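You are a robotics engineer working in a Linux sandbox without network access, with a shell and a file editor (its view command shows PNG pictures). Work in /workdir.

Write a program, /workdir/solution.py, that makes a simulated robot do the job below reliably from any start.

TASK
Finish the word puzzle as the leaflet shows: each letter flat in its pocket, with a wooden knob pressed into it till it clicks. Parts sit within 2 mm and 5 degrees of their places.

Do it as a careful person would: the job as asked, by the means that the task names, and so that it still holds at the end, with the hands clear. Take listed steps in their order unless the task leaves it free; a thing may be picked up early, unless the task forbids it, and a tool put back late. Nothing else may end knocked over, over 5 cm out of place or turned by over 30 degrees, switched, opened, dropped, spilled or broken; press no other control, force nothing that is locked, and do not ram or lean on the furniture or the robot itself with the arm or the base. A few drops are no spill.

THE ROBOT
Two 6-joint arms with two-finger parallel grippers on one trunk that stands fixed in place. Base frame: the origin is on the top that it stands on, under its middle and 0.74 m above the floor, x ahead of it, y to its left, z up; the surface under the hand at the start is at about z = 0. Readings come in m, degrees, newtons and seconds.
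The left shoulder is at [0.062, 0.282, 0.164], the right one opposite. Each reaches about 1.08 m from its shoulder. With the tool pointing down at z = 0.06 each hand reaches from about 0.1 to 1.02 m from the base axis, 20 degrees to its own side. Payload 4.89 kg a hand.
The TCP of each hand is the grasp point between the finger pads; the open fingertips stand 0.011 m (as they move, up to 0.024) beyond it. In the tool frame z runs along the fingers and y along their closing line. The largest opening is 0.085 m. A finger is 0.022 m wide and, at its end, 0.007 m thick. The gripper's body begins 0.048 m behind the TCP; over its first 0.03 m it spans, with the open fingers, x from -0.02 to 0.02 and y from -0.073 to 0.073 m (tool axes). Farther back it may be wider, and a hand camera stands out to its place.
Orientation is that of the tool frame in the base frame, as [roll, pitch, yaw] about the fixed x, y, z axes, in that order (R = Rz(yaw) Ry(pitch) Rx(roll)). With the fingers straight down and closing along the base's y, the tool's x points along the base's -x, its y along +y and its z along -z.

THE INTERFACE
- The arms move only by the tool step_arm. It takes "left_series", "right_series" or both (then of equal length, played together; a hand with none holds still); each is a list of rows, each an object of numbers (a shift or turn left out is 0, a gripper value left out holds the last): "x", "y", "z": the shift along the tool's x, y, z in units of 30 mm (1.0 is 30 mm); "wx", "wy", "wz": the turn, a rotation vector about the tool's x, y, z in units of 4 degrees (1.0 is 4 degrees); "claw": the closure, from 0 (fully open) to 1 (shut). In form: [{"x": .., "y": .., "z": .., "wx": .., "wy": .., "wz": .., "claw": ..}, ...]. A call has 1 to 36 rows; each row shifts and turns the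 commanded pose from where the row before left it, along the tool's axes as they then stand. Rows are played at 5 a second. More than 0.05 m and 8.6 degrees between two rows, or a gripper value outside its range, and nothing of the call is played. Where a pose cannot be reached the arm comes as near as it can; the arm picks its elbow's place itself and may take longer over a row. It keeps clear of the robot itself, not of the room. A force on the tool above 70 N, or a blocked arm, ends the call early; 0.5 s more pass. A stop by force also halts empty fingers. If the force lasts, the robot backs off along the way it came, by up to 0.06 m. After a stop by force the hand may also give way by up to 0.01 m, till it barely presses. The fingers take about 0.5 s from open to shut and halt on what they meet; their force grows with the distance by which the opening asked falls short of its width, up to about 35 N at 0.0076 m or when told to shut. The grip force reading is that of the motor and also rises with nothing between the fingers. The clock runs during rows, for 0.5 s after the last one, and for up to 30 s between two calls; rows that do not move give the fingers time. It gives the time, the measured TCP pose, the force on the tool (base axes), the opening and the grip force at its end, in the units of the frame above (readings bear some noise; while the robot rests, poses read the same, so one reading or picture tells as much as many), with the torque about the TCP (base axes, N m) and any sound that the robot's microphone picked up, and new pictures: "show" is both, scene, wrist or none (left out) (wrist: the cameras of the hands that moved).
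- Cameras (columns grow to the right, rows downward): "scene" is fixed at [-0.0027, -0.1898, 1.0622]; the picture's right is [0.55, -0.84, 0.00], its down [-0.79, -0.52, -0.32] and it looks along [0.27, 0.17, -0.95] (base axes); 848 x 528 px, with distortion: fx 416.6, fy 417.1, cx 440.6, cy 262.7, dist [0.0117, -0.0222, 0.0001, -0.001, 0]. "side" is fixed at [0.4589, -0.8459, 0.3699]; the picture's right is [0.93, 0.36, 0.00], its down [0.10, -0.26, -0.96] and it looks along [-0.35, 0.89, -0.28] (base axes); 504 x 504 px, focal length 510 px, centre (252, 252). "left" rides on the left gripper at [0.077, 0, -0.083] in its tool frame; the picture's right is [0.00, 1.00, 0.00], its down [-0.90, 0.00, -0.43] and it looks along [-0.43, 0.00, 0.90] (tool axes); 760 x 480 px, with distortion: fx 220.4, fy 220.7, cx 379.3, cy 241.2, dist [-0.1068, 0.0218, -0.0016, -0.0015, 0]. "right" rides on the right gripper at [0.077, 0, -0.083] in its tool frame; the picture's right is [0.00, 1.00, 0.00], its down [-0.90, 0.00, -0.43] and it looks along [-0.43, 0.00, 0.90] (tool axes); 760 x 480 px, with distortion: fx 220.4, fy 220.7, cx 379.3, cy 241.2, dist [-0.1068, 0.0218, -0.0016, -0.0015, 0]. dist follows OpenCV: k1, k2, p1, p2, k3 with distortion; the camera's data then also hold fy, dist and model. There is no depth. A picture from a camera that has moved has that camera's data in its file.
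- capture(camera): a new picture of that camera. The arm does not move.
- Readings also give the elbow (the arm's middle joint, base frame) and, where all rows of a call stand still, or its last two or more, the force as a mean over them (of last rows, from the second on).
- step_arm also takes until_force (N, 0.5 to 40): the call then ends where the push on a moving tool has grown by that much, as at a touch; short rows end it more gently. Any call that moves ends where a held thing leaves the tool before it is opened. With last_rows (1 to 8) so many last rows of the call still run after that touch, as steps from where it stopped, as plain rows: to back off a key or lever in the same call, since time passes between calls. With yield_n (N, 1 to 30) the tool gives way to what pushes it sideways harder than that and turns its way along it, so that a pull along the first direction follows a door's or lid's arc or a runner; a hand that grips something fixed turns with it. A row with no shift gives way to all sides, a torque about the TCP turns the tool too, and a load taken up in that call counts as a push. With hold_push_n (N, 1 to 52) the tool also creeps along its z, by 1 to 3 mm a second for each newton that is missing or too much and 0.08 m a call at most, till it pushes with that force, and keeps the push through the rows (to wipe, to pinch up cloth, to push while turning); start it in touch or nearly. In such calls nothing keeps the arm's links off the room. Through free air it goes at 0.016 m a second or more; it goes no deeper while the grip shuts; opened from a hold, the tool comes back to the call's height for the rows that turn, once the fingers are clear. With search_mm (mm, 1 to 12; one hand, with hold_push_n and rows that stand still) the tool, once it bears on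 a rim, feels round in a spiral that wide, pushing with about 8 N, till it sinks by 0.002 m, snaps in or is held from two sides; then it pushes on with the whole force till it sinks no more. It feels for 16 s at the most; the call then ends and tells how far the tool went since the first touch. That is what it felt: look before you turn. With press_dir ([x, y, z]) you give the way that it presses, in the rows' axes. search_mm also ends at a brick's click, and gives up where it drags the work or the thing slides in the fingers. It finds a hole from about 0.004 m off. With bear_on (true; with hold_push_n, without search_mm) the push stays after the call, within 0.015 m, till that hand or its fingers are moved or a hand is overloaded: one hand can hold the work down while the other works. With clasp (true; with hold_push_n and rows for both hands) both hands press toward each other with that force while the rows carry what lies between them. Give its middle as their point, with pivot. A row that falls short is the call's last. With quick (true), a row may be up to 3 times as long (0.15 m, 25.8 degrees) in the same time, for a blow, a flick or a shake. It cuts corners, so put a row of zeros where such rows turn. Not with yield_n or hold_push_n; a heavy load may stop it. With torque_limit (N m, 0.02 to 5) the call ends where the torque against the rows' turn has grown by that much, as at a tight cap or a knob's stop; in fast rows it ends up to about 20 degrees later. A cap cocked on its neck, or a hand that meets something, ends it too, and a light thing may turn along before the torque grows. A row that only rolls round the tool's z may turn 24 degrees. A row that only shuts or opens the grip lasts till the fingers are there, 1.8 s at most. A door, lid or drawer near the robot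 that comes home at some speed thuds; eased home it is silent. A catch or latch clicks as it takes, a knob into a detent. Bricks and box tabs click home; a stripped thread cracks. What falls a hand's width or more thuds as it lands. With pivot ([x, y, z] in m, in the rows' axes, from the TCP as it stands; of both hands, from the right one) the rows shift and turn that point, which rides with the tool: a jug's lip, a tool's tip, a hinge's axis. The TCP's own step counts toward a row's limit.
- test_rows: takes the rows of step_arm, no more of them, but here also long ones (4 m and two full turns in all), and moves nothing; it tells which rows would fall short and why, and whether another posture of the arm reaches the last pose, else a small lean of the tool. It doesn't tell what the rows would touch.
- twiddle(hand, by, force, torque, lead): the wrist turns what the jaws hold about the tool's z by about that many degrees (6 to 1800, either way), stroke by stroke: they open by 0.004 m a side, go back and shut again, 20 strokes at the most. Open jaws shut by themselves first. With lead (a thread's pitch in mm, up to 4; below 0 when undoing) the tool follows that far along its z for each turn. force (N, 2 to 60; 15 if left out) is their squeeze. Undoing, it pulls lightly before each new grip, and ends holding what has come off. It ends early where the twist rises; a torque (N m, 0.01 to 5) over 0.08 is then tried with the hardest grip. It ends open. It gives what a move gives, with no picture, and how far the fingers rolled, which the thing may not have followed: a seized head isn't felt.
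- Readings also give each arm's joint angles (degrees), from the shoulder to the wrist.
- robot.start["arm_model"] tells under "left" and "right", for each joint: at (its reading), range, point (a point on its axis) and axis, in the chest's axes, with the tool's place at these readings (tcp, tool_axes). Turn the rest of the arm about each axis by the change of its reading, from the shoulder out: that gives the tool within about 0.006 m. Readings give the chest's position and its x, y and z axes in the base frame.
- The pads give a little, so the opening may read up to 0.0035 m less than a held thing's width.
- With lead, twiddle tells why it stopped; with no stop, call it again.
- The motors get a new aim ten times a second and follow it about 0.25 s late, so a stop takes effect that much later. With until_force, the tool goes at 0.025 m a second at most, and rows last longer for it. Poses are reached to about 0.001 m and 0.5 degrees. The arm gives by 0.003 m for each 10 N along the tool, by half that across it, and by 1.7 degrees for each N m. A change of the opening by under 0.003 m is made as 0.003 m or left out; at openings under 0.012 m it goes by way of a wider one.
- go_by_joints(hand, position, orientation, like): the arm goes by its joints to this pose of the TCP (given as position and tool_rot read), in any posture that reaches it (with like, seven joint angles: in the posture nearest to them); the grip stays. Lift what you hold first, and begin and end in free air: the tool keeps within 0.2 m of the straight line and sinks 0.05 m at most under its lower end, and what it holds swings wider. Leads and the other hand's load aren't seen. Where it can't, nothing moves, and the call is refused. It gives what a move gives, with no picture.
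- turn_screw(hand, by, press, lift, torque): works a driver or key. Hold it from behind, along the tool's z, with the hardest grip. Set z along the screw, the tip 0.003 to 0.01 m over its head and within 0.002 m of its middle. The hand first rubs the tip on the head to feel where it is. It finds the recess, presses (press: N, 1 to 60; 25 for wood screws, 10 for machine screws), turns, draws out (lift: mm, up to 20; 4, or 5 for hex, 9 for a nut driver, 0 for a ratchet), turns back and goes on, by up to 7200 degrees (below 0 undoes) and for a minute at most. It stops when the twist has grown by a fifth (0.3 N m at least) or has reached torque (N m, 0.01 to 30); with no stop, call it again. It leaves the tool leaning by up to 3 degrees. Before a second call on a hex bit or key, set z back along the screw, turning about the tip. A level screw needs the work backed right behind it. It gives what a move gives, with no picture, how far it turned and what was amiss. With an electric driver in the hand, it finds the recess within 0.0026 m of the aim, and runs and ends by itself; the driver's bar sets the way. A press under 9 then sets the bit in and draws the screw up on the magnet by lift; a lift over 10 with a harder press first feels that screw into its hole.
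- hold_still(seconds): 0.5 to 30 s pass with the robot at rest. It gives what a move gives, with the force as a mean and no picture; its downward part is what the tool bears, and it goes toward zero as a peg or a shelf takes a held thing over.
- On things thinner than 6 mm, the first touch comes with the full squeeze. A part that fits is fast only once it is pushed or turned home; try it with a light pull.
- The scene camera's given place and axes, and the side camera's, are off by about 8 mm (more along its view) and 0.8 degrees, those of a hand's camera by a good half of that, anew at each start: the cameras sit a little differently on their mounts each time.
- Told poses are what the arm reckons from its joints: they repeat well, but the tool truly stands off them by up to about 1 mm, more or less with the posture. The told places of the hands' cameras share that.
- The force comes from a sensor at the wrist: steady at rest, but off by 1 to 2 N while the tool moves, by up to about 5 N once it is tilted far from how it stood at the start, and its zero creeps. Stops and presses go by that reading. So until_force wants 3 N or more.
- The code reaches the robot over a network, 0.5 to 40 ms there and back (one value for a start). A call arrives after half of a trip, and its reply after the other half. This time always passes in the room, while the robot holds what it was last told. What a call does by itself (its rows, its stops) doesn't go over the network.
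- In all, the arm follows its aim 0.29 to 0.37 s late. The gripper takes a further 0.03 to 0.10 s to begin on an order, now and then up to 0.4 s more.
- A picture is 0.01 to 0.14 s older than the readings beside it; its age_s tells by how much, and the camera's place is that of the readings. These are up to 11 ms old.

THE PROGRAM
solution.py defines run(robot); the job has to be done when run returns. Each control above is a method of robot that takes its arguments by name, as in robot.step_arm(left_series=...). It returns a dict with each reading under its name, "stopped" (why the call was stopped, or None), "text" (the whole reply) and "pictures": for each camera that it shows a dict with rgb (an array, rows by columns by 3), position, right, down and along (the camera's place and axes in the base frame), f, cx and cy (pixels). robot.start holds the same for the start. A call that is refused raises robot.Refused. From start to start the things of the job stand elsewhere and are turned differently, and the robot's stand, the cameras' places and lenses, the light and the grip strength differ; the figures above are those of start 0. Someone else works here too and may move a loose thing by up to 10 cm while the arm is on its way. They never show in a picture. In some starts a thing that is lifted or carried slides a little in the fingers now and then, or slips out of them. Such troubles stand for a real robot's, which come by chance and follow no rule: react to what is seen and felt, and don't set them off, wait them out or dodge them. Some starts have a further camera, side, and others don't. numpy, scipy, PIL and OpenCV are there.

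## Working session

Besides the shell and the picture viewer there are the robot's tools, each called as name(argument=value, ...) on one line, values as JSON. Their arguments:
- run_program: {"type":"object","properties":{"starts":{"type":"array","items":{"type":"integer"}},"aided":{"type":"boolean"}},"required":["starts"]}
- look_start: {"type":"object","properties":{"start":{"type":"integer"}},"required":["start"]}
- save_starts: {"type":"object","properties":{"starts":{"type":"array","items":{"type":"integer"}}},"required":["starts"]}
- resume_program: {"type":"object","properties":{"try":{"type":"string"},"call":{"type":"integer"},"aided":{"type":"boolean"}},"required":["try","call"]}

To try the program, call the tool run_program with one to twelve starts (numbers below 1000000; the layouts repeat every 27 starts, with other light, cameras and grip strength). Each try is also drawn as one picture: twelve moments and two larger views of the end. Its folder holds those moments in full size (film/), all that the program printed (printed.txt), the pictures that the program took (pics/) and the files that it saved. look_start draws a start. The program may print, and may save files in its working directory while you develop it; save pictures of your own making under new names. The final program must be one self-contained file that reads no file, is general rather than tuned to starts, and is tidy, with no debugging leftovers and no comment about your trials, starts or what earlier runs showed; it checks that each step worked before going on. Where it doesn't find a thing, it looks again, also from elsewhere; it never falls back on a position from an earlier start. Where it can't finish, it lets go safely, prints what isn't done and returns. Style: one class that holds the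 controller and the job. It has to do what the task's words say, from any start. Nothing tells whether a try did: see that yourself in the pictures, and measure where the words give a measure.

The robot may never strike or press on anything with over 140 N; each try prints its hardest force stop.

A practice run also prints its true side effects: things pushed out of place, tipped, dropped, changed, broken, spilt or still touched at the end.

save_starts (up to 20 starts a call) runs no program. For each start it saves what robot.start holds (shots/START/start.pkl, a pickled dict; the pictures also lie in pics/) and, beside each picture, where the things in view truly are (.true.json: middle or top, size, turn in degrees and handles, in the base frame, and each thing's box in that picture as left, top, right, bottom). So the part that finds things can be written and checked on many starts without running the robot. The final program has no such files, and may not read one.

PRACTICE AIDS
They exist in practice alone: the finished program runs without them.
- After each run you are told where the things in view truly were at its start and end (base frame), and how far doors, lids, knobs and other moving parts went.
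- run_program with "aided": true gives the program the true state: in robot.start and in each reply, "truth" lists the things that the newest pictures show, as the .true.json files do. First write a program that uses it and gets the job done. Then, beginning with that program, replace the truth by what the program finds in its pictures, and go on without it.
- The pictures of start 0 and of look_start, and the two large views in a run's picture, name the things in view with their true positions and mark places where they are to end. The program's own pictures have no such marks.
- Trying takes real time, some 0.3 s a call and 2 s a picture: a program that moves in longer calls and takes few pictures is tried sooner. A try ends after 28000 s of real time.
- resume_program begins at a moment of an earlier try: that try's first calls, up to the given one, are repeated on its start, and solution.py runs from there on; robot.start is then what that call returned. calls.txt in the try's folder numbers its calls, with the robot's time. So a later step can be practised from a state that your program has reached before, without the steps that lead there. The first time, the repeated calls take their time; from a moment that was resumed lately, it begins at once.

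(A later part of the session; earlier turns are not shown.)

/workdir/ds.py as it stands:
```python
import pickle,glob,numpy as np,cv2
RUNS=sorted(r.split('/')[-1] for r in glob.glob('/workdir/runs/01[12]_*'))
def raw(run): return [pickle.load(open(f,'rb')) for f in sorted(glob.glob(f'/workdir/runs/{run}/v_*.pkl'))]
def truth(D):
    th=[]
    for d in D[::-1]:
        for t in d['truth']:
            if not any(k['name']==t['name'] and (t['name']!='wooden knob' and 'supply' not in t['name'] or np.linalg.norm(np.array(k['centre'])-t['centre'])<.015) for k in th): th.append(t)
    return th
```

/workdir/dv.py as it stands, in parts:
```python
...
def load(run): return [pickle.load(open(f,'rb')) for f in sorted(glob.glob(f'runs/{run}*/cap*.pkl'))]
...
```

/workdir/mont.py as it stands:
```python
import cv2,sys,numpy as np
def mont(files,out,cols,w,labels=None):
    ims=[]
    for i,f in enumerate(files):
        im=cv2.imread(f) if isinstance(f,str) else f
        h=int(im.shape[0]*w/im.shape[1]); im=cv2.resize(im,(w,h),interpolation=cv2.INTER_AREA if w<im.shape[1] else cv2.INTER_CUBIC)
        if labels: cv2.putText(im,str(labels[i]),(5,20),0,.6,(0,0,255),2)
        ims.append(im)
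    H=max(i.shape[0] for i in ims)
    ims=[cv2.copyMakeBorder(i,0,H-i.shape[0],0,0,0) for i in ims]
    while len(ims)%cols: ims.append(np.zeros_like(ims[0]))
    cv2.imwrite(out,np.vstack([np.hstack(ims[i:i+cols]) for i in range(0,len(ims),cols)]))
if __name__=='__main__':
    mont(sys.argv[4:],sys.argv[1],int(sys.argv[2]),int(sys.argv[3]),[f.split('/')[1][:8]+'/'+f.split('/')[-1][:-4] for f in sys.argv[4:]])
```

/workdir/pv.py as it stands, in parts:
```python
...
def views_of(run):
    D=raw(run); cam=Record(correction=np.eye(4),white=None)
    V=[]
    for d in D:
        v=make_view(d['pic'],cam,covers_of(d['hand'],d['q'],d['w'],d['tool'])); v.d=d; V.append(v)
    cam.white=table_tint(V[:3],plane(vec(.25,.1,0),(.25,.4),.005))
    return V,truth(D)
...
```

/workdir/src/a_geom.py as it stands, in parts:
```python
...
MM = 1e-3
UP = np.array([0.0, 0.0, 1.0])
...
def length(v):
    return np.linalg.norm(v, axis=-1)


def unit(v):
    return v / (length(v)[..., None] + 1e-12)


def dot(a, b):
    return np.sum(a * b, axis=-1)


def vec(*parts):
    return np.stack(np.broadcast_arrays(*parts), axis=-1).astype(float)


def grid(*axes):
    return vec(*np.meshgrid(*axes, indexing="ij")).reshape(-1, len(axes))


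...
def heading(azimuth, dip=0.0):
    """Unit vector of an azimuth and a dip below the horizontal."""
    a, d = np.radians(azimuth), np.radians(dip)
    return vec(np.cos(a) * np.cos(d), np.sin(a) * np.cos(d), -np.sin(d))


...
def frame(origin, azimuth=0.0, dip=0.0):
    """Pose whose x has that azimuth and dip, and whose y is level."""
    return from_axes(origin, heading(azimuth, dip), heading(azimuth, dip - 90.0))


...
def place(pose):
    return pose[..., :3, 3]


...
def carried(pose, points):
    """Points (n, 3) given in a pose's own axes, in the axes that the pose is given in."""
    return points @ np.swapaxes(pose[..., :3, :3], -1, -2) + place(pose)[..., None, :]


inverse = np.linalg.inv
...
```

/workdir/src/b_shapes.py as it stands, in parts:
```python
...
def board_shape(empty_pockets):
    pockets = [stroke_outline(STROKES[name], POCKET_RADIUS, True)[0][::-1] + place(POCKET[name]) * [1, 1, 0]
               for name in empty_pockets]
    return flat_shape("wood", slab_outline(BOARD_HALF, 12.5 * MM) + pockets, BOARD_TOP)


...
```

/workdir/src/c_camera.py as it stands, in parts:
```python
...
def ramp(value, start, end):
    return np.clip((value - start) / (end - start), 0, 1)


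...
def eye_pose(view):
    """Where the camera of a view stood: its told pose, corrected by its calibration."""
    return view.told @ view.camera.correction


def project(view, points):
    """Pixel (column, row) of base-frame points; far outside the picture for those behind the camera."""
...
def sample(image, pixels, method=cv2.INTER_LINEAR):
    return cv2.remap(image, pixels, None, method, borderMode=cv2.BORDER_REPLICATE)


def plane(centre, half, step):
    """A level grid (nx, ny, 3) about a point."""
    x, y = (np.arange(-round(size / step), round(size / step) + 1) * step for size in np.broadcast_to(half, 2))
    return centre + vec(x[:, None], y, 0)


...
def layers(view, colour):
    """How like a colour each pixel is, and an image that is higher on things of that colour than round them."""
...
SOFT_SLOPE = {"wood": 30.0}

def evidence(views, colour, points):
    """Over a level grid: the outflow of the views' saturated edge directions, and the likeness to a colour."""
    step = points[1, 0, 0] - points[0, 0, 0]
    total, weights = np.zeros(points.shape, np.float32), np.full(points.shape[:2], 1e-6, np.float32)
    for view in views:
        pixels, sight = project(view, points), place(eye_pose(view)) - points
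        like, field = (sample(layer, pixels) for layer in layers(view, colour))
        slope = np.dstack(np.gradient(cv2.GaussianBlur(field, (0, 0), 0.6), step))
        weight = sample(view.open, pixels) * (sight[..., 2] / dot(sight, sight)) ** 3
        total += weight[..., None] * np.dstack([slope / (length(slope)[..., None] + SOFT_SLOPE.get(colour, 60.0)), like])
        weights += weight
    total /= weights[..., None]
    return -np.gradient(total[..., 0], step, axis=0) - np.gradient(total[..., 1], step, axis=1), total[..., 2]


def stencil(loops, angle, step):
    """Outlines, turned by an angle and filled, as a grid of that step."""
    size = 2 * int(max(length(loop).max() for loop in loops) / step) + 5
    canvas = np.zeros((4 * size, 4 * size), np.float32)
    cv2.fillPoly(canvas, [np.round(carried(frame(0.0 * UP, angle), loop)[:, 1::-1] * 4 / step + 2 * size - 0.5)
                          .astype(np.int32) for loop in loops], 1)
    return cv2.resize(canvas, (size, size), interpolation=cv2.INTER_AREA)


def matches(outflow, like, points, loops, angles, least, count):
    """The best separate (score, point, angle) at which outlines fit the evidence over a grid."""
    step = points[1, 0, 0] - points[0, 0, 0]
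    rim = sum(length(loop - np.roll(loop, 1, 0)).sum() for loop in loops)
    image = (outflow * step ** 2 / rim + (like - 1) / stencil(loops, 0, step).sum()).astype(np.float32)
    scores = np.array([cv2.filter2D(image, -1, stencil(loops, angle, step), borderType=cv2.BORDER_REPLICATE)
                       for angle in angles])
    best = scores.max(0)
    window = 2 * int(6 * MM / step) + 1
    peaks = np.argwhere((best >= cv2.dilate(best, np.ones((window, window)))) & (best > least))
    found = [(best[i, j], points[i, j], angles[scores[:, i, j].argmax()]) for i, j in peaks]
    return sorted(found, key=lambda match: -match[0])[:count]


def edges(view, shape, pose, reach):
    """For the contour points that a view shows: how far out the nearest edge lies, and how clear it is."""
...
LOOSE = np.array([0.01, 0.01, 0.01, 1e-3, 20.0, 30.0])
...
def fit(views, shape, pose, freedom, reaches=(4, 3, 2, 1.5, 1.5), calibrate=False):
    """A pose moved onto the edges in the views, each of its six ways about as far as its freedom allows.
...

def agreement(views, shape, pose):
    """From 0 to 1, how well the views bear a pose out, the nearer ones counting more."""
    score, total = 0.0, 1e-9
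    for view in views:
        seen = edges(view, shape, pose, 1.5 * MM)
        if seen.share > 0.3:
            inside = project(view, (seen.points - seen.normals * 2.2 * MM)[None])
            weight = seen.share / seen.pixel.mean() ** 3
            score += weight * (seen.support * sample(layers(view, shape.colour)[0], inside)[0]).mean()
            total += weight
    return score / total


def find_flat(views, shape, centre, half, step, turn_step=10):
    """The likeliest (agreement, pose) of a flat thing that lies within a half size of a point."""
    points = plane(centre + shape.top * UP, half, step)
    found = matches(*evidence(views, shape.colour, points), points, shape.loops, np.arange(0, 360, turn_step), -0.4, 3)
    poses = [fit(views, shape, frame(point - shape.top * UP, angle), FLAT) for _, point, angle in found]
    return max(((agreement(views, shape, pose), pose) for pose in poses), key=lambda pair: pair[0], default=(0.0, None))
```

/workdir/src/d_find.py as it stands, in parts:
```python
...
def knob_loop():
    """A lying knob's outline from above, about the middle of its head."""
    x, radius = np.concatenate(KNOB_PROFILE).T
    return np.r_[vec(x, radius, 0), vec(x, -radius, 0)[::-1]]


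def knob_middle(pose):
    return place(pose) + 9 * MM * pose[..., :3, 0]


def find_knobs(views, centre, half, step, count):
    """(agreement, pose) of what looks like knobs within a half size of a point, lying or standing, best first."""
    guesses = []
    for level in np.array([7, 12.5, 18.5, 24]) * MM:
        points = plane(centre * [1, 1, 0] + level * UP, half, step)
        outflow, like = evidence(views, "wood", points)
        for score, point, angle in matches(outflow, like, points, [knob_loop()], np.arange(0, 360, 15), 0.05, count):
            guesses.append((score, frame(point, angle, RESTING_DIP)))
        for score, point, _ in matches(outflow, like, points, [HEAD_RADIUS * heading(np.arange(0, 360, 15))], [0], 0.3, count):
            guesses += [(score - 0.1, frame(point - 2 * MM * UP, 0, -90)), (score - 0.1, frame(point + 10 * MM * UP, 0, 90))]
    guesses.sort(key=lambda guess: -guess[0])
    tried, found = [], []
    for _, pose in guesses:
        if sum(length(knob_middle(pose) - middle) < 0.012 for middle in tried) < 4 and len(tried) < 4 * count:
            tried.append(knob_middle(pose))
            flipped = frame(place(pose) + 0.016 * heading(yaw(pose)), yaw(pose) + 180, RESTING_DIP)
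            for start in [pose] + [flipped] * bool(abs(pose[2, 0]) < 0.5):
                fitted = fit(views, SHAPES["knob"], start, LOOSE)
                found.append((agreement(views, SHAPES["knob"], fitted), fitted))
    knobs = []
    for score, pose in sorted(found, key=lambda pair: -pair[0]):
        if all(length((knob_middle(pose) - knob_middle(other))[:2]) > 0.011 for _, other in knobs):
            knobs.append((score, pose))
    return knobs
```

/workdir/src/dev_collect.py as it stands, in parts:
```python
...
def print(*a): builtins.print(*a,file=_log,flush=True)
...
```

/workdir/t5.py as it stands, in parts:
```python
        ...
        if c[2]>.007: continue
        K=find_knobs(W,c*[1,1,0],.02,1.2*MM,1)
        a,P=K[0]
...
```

```bash
cd /workdir && python - <<'EOF'
s=open('src/c_camera.py').read()
old=s[s.index("def evidence("):s.index("def stencil(")]
new='''def backdrop(view, points, board):
    """1 where the line of sight through a point ends on the wood of the board's top."""
    eye = place(eye_pose(view))
    ends = eye + (points - eye) * (BOARD_TOP - eye[2]) / (points[..., 2:] - eye[2])
    cells = carried(inverse(board), ends)[..., 1::-1] / MM + len(BOARD_STENCIL) // 2
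    return sample(BOARD_STENCIL, cells.astype(np.float32))


def evidence(views, colour, points, board=None):
    """Over a level grid: the views' mean saturated slope, without the board's own edges, and likeness to a colour."""
    step = points[1, 0, 0] - points[0, 0, 0]
    total, weights = np.zeros(points.shape, np.float32), np.full(points.shape[:2], 1e-6, np.float32)
    for view in views:
        pixels, sight = project(view, points), place(eye_pose(view)) - points
        like, field = (sample(layer, pixels) for layer in layers(view, colour))
        slope = np.dstack(np.gradient(cv2.GaussianBlur(field, (0, 0), 0.6), step))
        slope /= length(slope)[..., None] + SOFT_SLOPE.get(colour, 60.0)
        if board is not None:
            known = np.dstack(np.gradient(cv2.GaussianBlur(backdrop(view, points, board), (0, 0), 1.2)))
            slope *= 1 - ramp(dot(known, unit(slope)), 0, 0.06)[..., None]
        weight = sample(view.open, pixels) * (sight[..., 2] / dot(sight, sight)) ** 3
        total += weight[..., None] * np.dstack([slope, like])
        weights += weight
    total /= weights[..., None]
    return total[..., :2], total[..., 2]


'''
s=s.replace(old,new)
s=s.replace('''def matches(outflow, like, points, loops, angles, least, count):
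    """The best separate (score, point, angle) at which outlines fit the evidence over a grid."""
    step = points[1, 0, 0] - points[0, 0, 0]
''','''BOARD_STENCIL = stencil(board_shape(WORD).loops, 0, MM)


def matches(slope, like, points, loops, angles, least, count):
    """The best separate (score, point, angle) at which outlines fit the evidence over a grid."""
    step = points[1, 0, 0] - points[0, 0, 0]
    outflow = -np.gradient(slope[..., 0], step, axis=0) - np.gradient(slope[..., 1], step, axis=1)
''')
old=s[s.index("def agreement("):s.index("def find_flat(")]
new='''def agreement(views, shape, pose, board=None):
    """From 0 to 1, how well the views bear a pose out, the nearer ones counting more and the board's edges less."""
    score, total = 0.0, 1e-9
    for view in views:
        seen = edges(view, shape, pose, 1.5 * MM)
        if seen.share > 0.3:
            astride = seen.points + seen.normals * np.array([-2.2, 2.2])[:, None, None] * MM
            support = seen.support * sample(layers(view, shape.colour)[0], project(view, astride))[0]
            if board is not None:
                inside, outside = backdrop(view, astride, board)
                support = np.where(inside > outside + 0.5, np.minimum(support, 0.45), support)
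            weight = seen.share / seen.pixel.mean() ** 3
            score += weight * support.mean()
            total += weight
    return score / total


'''
s=s.replace(old,new)
open('src/c_camera.py','w').write(s)
s=open('src/d_find.py').read()
old=s[s.index("def find_knobs("):]
new='''def find_knobs(views, board, centre, half, step, count):
    """(agreement, pose) of what looks like knobs within a half size of a point, lying or standing, best first."""
    guesses, disc = [], HEAD_RADIUS * heading(np.arange(0, 360, 15))
    for level in np.array([7, 12.5, 18.5, 24]) * MM:
        points = plane(centre * [1, 1, 0] + level * UP, half, step)
        seen = evidence(views, "wood", points, board)
        for score, point, angle in matches(*seen, points, [knob_loop()], np.arange(0, 360, 15), 0.05, 2 * count):
            guesses.append((score, [frame(point, angle, RESTING_DIP), frame(point + 3 * MM * UP, angle, 30),
                                    frame(point + 0.016 * heading(angle), angle + 180, RESTING_DIP)]))
        for score, point, _ in matches(*seen, points, [disc], [0], 0.3, count):
            guesses.append((score - 0.2, [frame(point - 2 * MM * UP, 0, -90), frame(point + 10 * MM * UP, 0, 90)]))
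    tried, found = [], []
    for _, starts in sorted(guesses, key=lambda guess: -guess[0]):
        if sum(length(knob_middle(starts[0]) - middle) < 0.014 for middle in tried) < 5 and len(tried) < 5 * count:
            tried.append(knob_middle(starts[0]))
            for pose in (fit(views, SHAPES["knob"], start, LOOSE) for start in starts):
                sunk = -carried(pose, np.concatenate(KNOB_RINGS))[:, 2].min()
                doubt = 0.5 * ramp(sunk, 2 * MM, 8 * MM) + 0.15 * ramp(abs(pose[2, 0]), 0.6, 0.9)
                found.append((agreement(views, SHAPES["knob"], pose, board) - doubt, pose))
    knobs = []
    for score, pose in sorted(found, key=lambda pair: -pair[0]):
        if all(length((knob_middle(pose) - knob_middle(other))[:2]) > 0.011 for _, other in knobs):
            knobs.append((score, pose))
    return knobs
'''
open('src/d_find.py','w').write(s.replace(old,new))
EOF
sed -i 's/find_knobs(W,c/find_knobs(W,B,c/' t4.py t5.py; python t4.py | awk '{ if ($2!="z6" && $2!="z7") print; else if ($0 ~ /others \[\]/) n++; else print }'
```

```text
  0 z17 a=0.75 d=[ 1.2 -1.5  0.4] dip 14.4 others ['0.23', '0.31', '0.35', '0.37', '-0.21'] t0.9
  0 z13 a=0.84 d=[ 1.1 -0.9  0.7] dip 21.9 others ['0.37', '0.30', '0.16', '0.38'] t0.9
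  0 z6 a=0.97 d=[ 1.  -0.8  1.4] dip 10.1 others ['0.53'] t0.4
 11 z6 a=0.97 d=[-0.2 -1.   1. ] dip 9.2 others ['0.43', '0.20', '0.19', '0.02'] t0.9
 11 z6 a=0.97 d=[ 0.3 -1.3  0.4] dip 7.1 others ['0.00'] t0.5
 11 z6 a=0.98 d=[ 0.6 -0.9 -0.2] dip 6.9 others ['0.34', '0.29', '0.14', '0.27', '0.14', '0.12'] t0.8
 11 z17 a=0.89 d=[ 0.7 -0.4  0.1] dip 12.8 others ['0.41'] t0.8
 18 z13 a=0.94 d=[-1.8 -1.1 -1.2] dip 30.9 others ['0.40', '0.46', '0.29'] t0.9
  8 z6 a=0.98 d=[-1.5 -0.4  0.1] dip 5.9 others ['0.43', '0.34', '0.14', '0.40', '0.38'] t0.8
  8 z6 a=0.84 d=[-1.9  0.5  0.2] dip 6.0 others ['0.15', '0.11', '0.17', '0.29', '0.29'] t0.7
  8 z6 a=0.98 d=[-2.   0.2  1.1] dip 8.5 others ['0.36', '0.36', '0.42', '0.28', '0.34', '0.33'] t0.9
  8 z6 a=0.97 d=[-2.4 -0.8  0.4] dip 7.0 others ['0.44', '0.31'] t0.7
 13 z6 a=0.97 d=[0.6 0.8 0.7] dip 7.9 others ['0.39', '0.77'] t0.9
 13 z18 a=0.71 d=[ 0.9 -0.2 -1.3] dip 10.8 others ['0.45', '0.97'] t0.9
 13 z7 a=0.97 d=[ 0.8 -0.1  1.9] dip 7.8 others ['0.24', '0.15'] t0.7
 14 z6 a=0.98 d=[-0.1 -1.   0.8] dip 9.3 others ['0.14'] t0.4
 14 z18 a=0.42 d=[22.2 -1.9 -5.5] dip -5.8 others ['0.25', '0.25', '0.28', '0.28', '0.13', '0.24', '0.14', '-0.26', '0.17', '0.10', '0.14'] t0.9
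 17 z7 a=0.95 d=[-0.   1.2  1.3] dip 6.4 others ['0.40', '0.25', '0.98', '0.29'] t0.9
 17 z6 a=0.97 d=[-0.5  1.1  0.7] dip 6.7 others ['0.30', '0.33'] t0.4
 17 z18 a=0.74 d=[-0.3  1.7  0.8] dip 5.5 others ['0.40', '0.34', '0.30', '0.28'] t0.8
 19 z18 a=0.63 d=[ 0.3  0.5 -0.5] dip 27.6 others ['0.38', '0.44', '0.33'] t0.9
 19 z6 a=0.97 d=[1.  0.7 1.1] dip 5.9 others ['0.61', '0.45'] t0.8
 21 z6 a=0.97 d=[-0.9 -0.3  1.2] dip 6.8 others ['0.41', '0.42', '0.35', '0.34', '0.16', '0.39'] t0.8
 21 z6 a=0.98 d=[-0.5  0.4  0.9] dip 4.8 others ['0.39', '0.36', '0.35', '0.33'] t0.8
 21 z14 a=0.64 d=[-0.9  2.1 -1. ] dip -31.4 others ['0.28', '0.41', '0.24', '0.41', '0.30', '0.31', '0.15'] t0.8
 21 z6 a=0.89 d=[ 0.1 -0.6 -0.1] dip 8.4 others ['0.13', '0.18', '0.08', '0.09'] t0.7
 22 z17 a=0.94 d=[ 1.1 -0.5 -1.7] dip -24.5 others [] t0.4
 22 z6 a=0.98 d=[ 0.6 -0.6  1.5] dip 5.5 others ['0.35', '0.33', '0.34'] t0.8
 23 z6 a=0.94 d=[0.7 0.3 1.2] dip 6.0 others ['0.31', '0.33', '0.17'] t0.8
 23 z6 a=0.97 d=[ 0.1 -0.3  0.3] dip 6.2 others ['0.97'] t0.6
 23 z17 a=0.95 d=[ 0.6 -0.2  0.1] dip 6.7 others [] t0.5
 26 z14 a=0.83 d=[-0.8 -0.   0.3] dip -89.7 others ['0.38', '0.21', '0.13', '0.16'] t0.9
  5 z18 a=0.63 d=[-0.6 -0.5  0.8] dip 32.3 others ['0.46', '0.29', '0.36', '-0.02', '0.21', '0.22'] t0.9
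 57 z6 a=0.95 d=[ 1.5 -1.1  1.5] dip 7.3 others ['0.11', '0.15'] t0.5
  7 z17 a=0.75 d=[ 0.6  0.3 -3. ] dip 32.0 others ['0.26', '0.24', '0.29', '0.29'] t0.9
  7 z6 a=0.98 d=[-1.1 -0.6  0.4] dip 7.9 others ['0.33', '0.38', '0.28', '0.30', '0.32'] t0.9
  9 z6 a=0.98 d=[ 0.9  0.1 -0. ] dip 7.1 others ['0.98'] t0.7
  9 z6 a=0.97 d=[1.2 0.1 0.6] dip 6.3 others ['0.98'] t0.7
  9 z18 a=0.57 d=[-0.  -0.1 -1.6] dip 9.4 others ['0.25', '0.30', '0.28', '0.31', '0.32', '0.19', '0.18', '0.16', '-0.30'] t1.0
```

```bash
cd /workdir && cat > t6.py <<'EOF'
from pv import *
import sys
C=pickle.load(open('cal.pkl','rb'))
ims=[];labs=[]
for run in RUNS:
    V,T=views_of(run); V[0].camera.correction,B=C[run]; t=time.time()
    tk=[np.array(k['centre']) for k in T if k['name']=='wooden knob']
    K=find_knobs(V[3:8],B,place(B),(.075,.165),1.5*MM,4)
    near=[c for c in tk if (np.abs(c-place(B))[:2]<(.075,.165)).all()]
    print(run[9:],len(near),' '.join(f"{a:.2f}"+(f"*{d*1e3:.1f}/{-np.degrees(np.arcsin(P[2,0])):.0f}" if (d:=min(length(knob_middle(P)-c) for c in tk))<.008 else '') for a,P in K[:6]),f't{time.time()-t:.1f}')
    pts=plane(place(B)+.018*UP,(.075,.165),1.5*MM)
    sl,like=evidence(V[3:8],'wood',pts,B)
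    out=-np.gradient(sl[...,0],axis=0)-np.gradient(sl[...,1],axis=1)
    ims.append(cv2.cvtColor(np.clip(128+out*300,0,255).astype(np.uint8),cv2.COLOR_GRAY2BGR)); labs.append(run[9:])
mont(ims,'v/a.png',4,480,labs)
EOF
python t6.py
```

```text
0 2 0.77*1.5/22 0.59*2.6/7 0.34 t3.0
11 1 0.97*1.3/10 0.39 0.34 0.33 0.15 0.14 t3.0
18 1 0.80*4.0/42 0.43 0.41 0.38 0.31 t2.8
8 0 0.40 0.35 0.34 0.33 0.32 0.28 t3.0
13 2 0.96*4.1/-1 0.82*4.0/-32 0.50 0.45 0.41 t2.7
14 1 0.52 0.50*1.6/11 0.39 0.35 0.33 0.31 t3.0
17 2 0.62*1.3/5 0.61*6.4/4 0.59 0.44 0.35 t2.8
19 1 0.55 0.49*4.8/34 0.49 0.48 0.45 0.41 t2.8
21 2 0.97*2.4/15 0.59*1.1/31 0.53 0.48 0.38 0.36 t2.5
22 0 0.50 0.36 0.32 0.29 0.27 0.25 t2.6
23 1 0.84*3.7/-29 0.50 0.33 0.30 t2.5
26 1 0.85*5.3/30 0.54 0.38 0.34 0.27 0.09 t2.8
5 1 0.46*1.0/43 0.43 0.36 0.35 0.34 t3.0
57 0 0.37 0.33 0.32 0.30 0.30 0.27 t2.8
7 1 0.70*2.9/-9 0.47*7.1/-9 0.43 0.35 0.32 0.24 t2.7
9 1 0.35 0.34 0.33 0.32 0.28 0.25 t2.8
```

View /workdir/v/a.png

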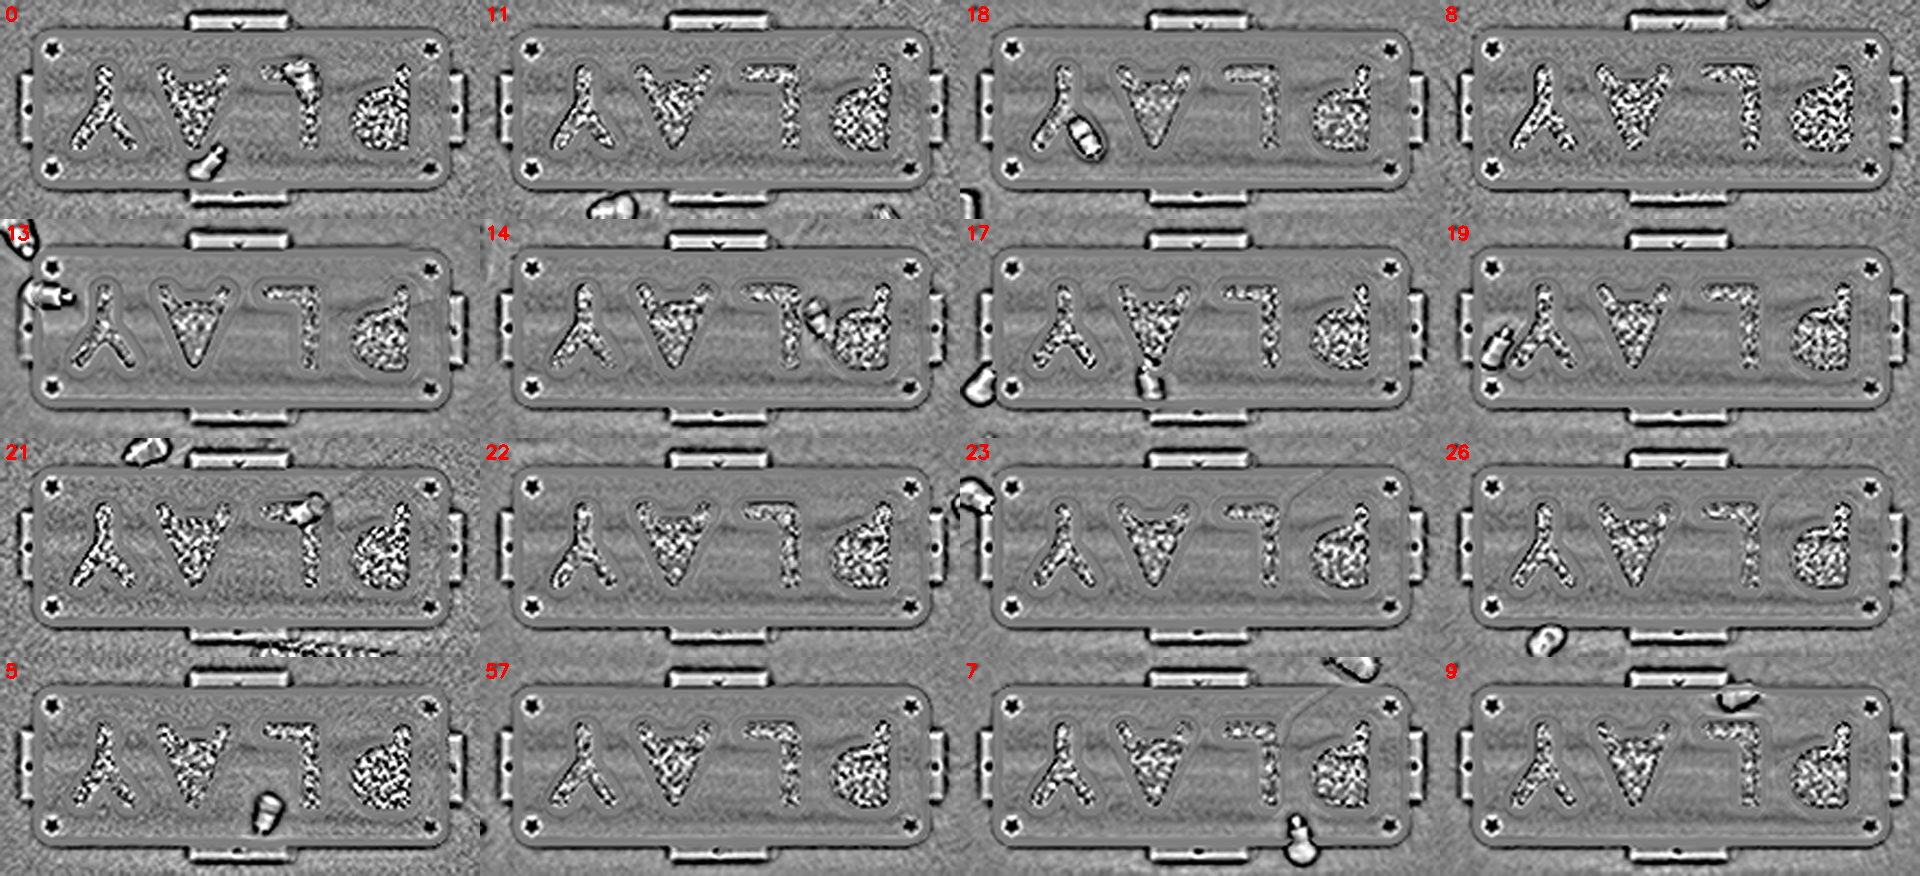

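```bash
cd /workdir && cat > t7.py <<'EOF'
from pv import *
C=pickle.load(open('cal.pkl','rb'))
acc={}
for run in RUNS:
    V,T=views_of(run); V[0].camera.correction,B=C[run]
    kn=[];pk=[];bd=[];bl=[];ref=[]
    for v in V[3:]:
        r=np.percentile(v.light[v.open>.5],60); ref.append(r)
        def s(p):
            u=project(v,np.array(p)[None,None]); return sample(v.light,u)[0,0]-r if sample(v.open,u)[0,0]>.9 and length(np.array(p)-place(v.told))<.25 else np.nan
        kn+=[s(k['centre']) for k in v.d['truth'] if k['name']=='wooden knob']
        pk+=[s(carried(B@POCKET[n],vec(x,0,0)[None])[0]) for n,x in (('P',.012),('A',0))]
        bd+=[s(carried(B,vec(x,.04,.011)[None])[0]) for x in (-.08,0,.06)]
        bl+=[s(np.array(k['centre'])+[0,0,.008]) for k in v.d['truth'] if 'block' in k['name']]
    f=lambda a:np.nanpercentile(a,[0,10,50,90,100])
    print(run[9:],'ref',np.exp(f(ref)[[0,4]]).round(),'knob',f(kn),'pocket',f(pk),'board',f(bd)[[0,2]],'block',f(bl)[[2,4]])
    for z in (4,6,8,10,12,14):
        pts=carried(B,plane(z*MM*UP,(.165,.075),.5*MM))
        for v in V[3:8]:
            u=project(v,pts); w=sample(v.open,u); acc.setdefault(z,[0,0]); acc[z][0]+=w*(sample(v.light,u)-np.percentile(v.light[v.open>.5],60)); acc[z][1]+=w
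ims=[np.clip(170+150*(a/b),0,255).astype(np.uint8).T[::-1] for a,b in acc.values()]
mont([cv2.cvtColor(i,cv2.COLOR_GRAY2BGR) for i in ims],'v/a.png',2,990,list(acc))
for z,(a,b) in acc.items():
    im=a/b; p=im[300:360].mean(0); g=np.gradient(p); q=im[:,130:170].mean(1); h=np.gradient(q)
    print(z,'y edges',(g[:35].argmax()-150)/2,g[:35].max().round(3),(g[266:].argmin()+266-150)/2,g[266:].min().round(3),'x',(h[:32].argmax()-330)/2,h[:32].max().round(3),(h[630:].argmin()+300)/2,h[630:].min().round(3))
EOF
python t7.py
```

```text
0 ref [115. 163.] knob [-0.72 -0.43 -0.15  0.06  0.09] pocket [-0.89 -0.87 -0.62 -0.52 -0.26] board [-0.33 -0.13] block [-0.94 -0.56]
11 ref [100. 138.] knob [-0.46 -0.35 -0.13  0.06  0.12] pocket [-0.79 -0.72 -0.6  -0.37 -0.24] board [-0.2  -0.03] block [-0.99 -0.79]
18 ref [141. 181.] knob [-0.76 -0.53 -0.21  0.02  0.14] pocket [-0.9  -0.74 -0.59 -0.31 -0.25] board [-0.28 -0.03] block [-0.82 -0.29]
8 ref [111. 157.] knob [-1.67 -0.61 -0.25 -0.04  0.25] pocket [-0.81 -0.77 -0.59 -0.32 -0.27] board [-0.22 -0.  ] block [-0.99 -0.83]
13 ref [127. 162.] knob [-1.03 -0.24 -0.08  0.14  0.21] pocket [-0.74 -0.72 -0.61 -0.23 -0.18] board [-0.16  0.01] block [-0.77 -0.23]
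14 ref [113. 160.] knob [-0.39 -0.28 -0.1   0.07  0.16] pocket [-1.03 -0.88 -0.6  -0.42 -0.26] board [-0.27 -0.02] block [-0.89 -0.57]
17 ref [141. 176.] knob [-0.98 -0.39 -0.12  0.02  0.14] pocket [-0.83 -0.72 -0.58 -0.42 -0.32] board [-0.28 -0.05] block [-0.95 -0.6 ]
19 ref [115. 152.] knob [-0.35 -0.25 -0.1  -0.02  0.01] pocket [-0.85 -0.77 -0.67 -0.56 -0.54] board [-1.04 -0.07] block [-0.94 -0.4 ]
21 ref [100. 129.] knob [-0.87 -0.68 -0.25  0.04  0.15] pocket [-0.86 -0.79 -0.65 -0.52 -0.29] board [-0.24 -0.01] block [-0.91 -0.36]
22 ref [129. 182.] knob [-0.26 -0.21 -0.1   0.05  0.22] pocket [-0.8  -0.74 -0.56 -0.26 -0.21] board [-0.25 -0.04] block [-0.92 -0.53]
23 ref [142. 178.] knob [-0.52 -0.31 -0.11 -0.    0.03] pocket [-1.34 -0.76 -0.59 -0.43 -0.28] board [-0.21 -0.04] block [-0.93 -0.48]
26 ref [131. 171.] knob [-0.81 -0.73 -0.2  -0.03  0.15] pocket [-0.74 -0.71 -0.53 -0.28 -0.14] board [-0.24 -0.01] block [-0.97 -0.47]
5 ref [144. 187.] knob [-0.69 -0.38 -0.14 -0.04  0.08] pocket [-0.81 -0.67 -0.59 -0.4  -0.28] board [-0.25 -0.02] block [-0.87 -0.4 ]
57 ref [137. 183.] knob [-1.06 -0.39 -0.09  0.12  0.17] pocket [-0.76 -0.72 -0.57 -0.27 -0.18] board [-0.21 -0.01] block [-0.94 -0.62]
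7 ref [128. 163.] knob [-0.68 -0.36 -0.14  0.05  0.16] pocket [-0.78 -0.71 -0.53 -0.29 -0.21] board [-0.22 -0.  ] block [-0.72 -0.31]
9 ref [108. 146.] knob [-0.2  -0.15 -0.02  0.07  0.1 ] pocket [-0.86 -0.79 -0.66 -0.55 -0.22] board [-0.27 -0.04] block [-0.96 -0.63]
4 y edges -70.0 0.113 69.5 -0.079 x -160.0 0.014 161.5 -0.034
6 y edges -69.0 0.124 69.0 -0.08 x -159.0 0.021 160.0 -0.036
8 y edges -68.0 0.124 68.0 -0.085 x -158.0 0.03 158.5 -0.037
10 y edges -67.5 0.128 67.0 -0.086 x -157.0 0.033 156.5 -0.038
12 y edges -66.5 0.123 66.5 -0.084 x -156.0 0.027 155.0 -0.038
14 y edges -66.0 0.112 65.5 -0.085 x -155.0 0.022 153.5 -0.036
```

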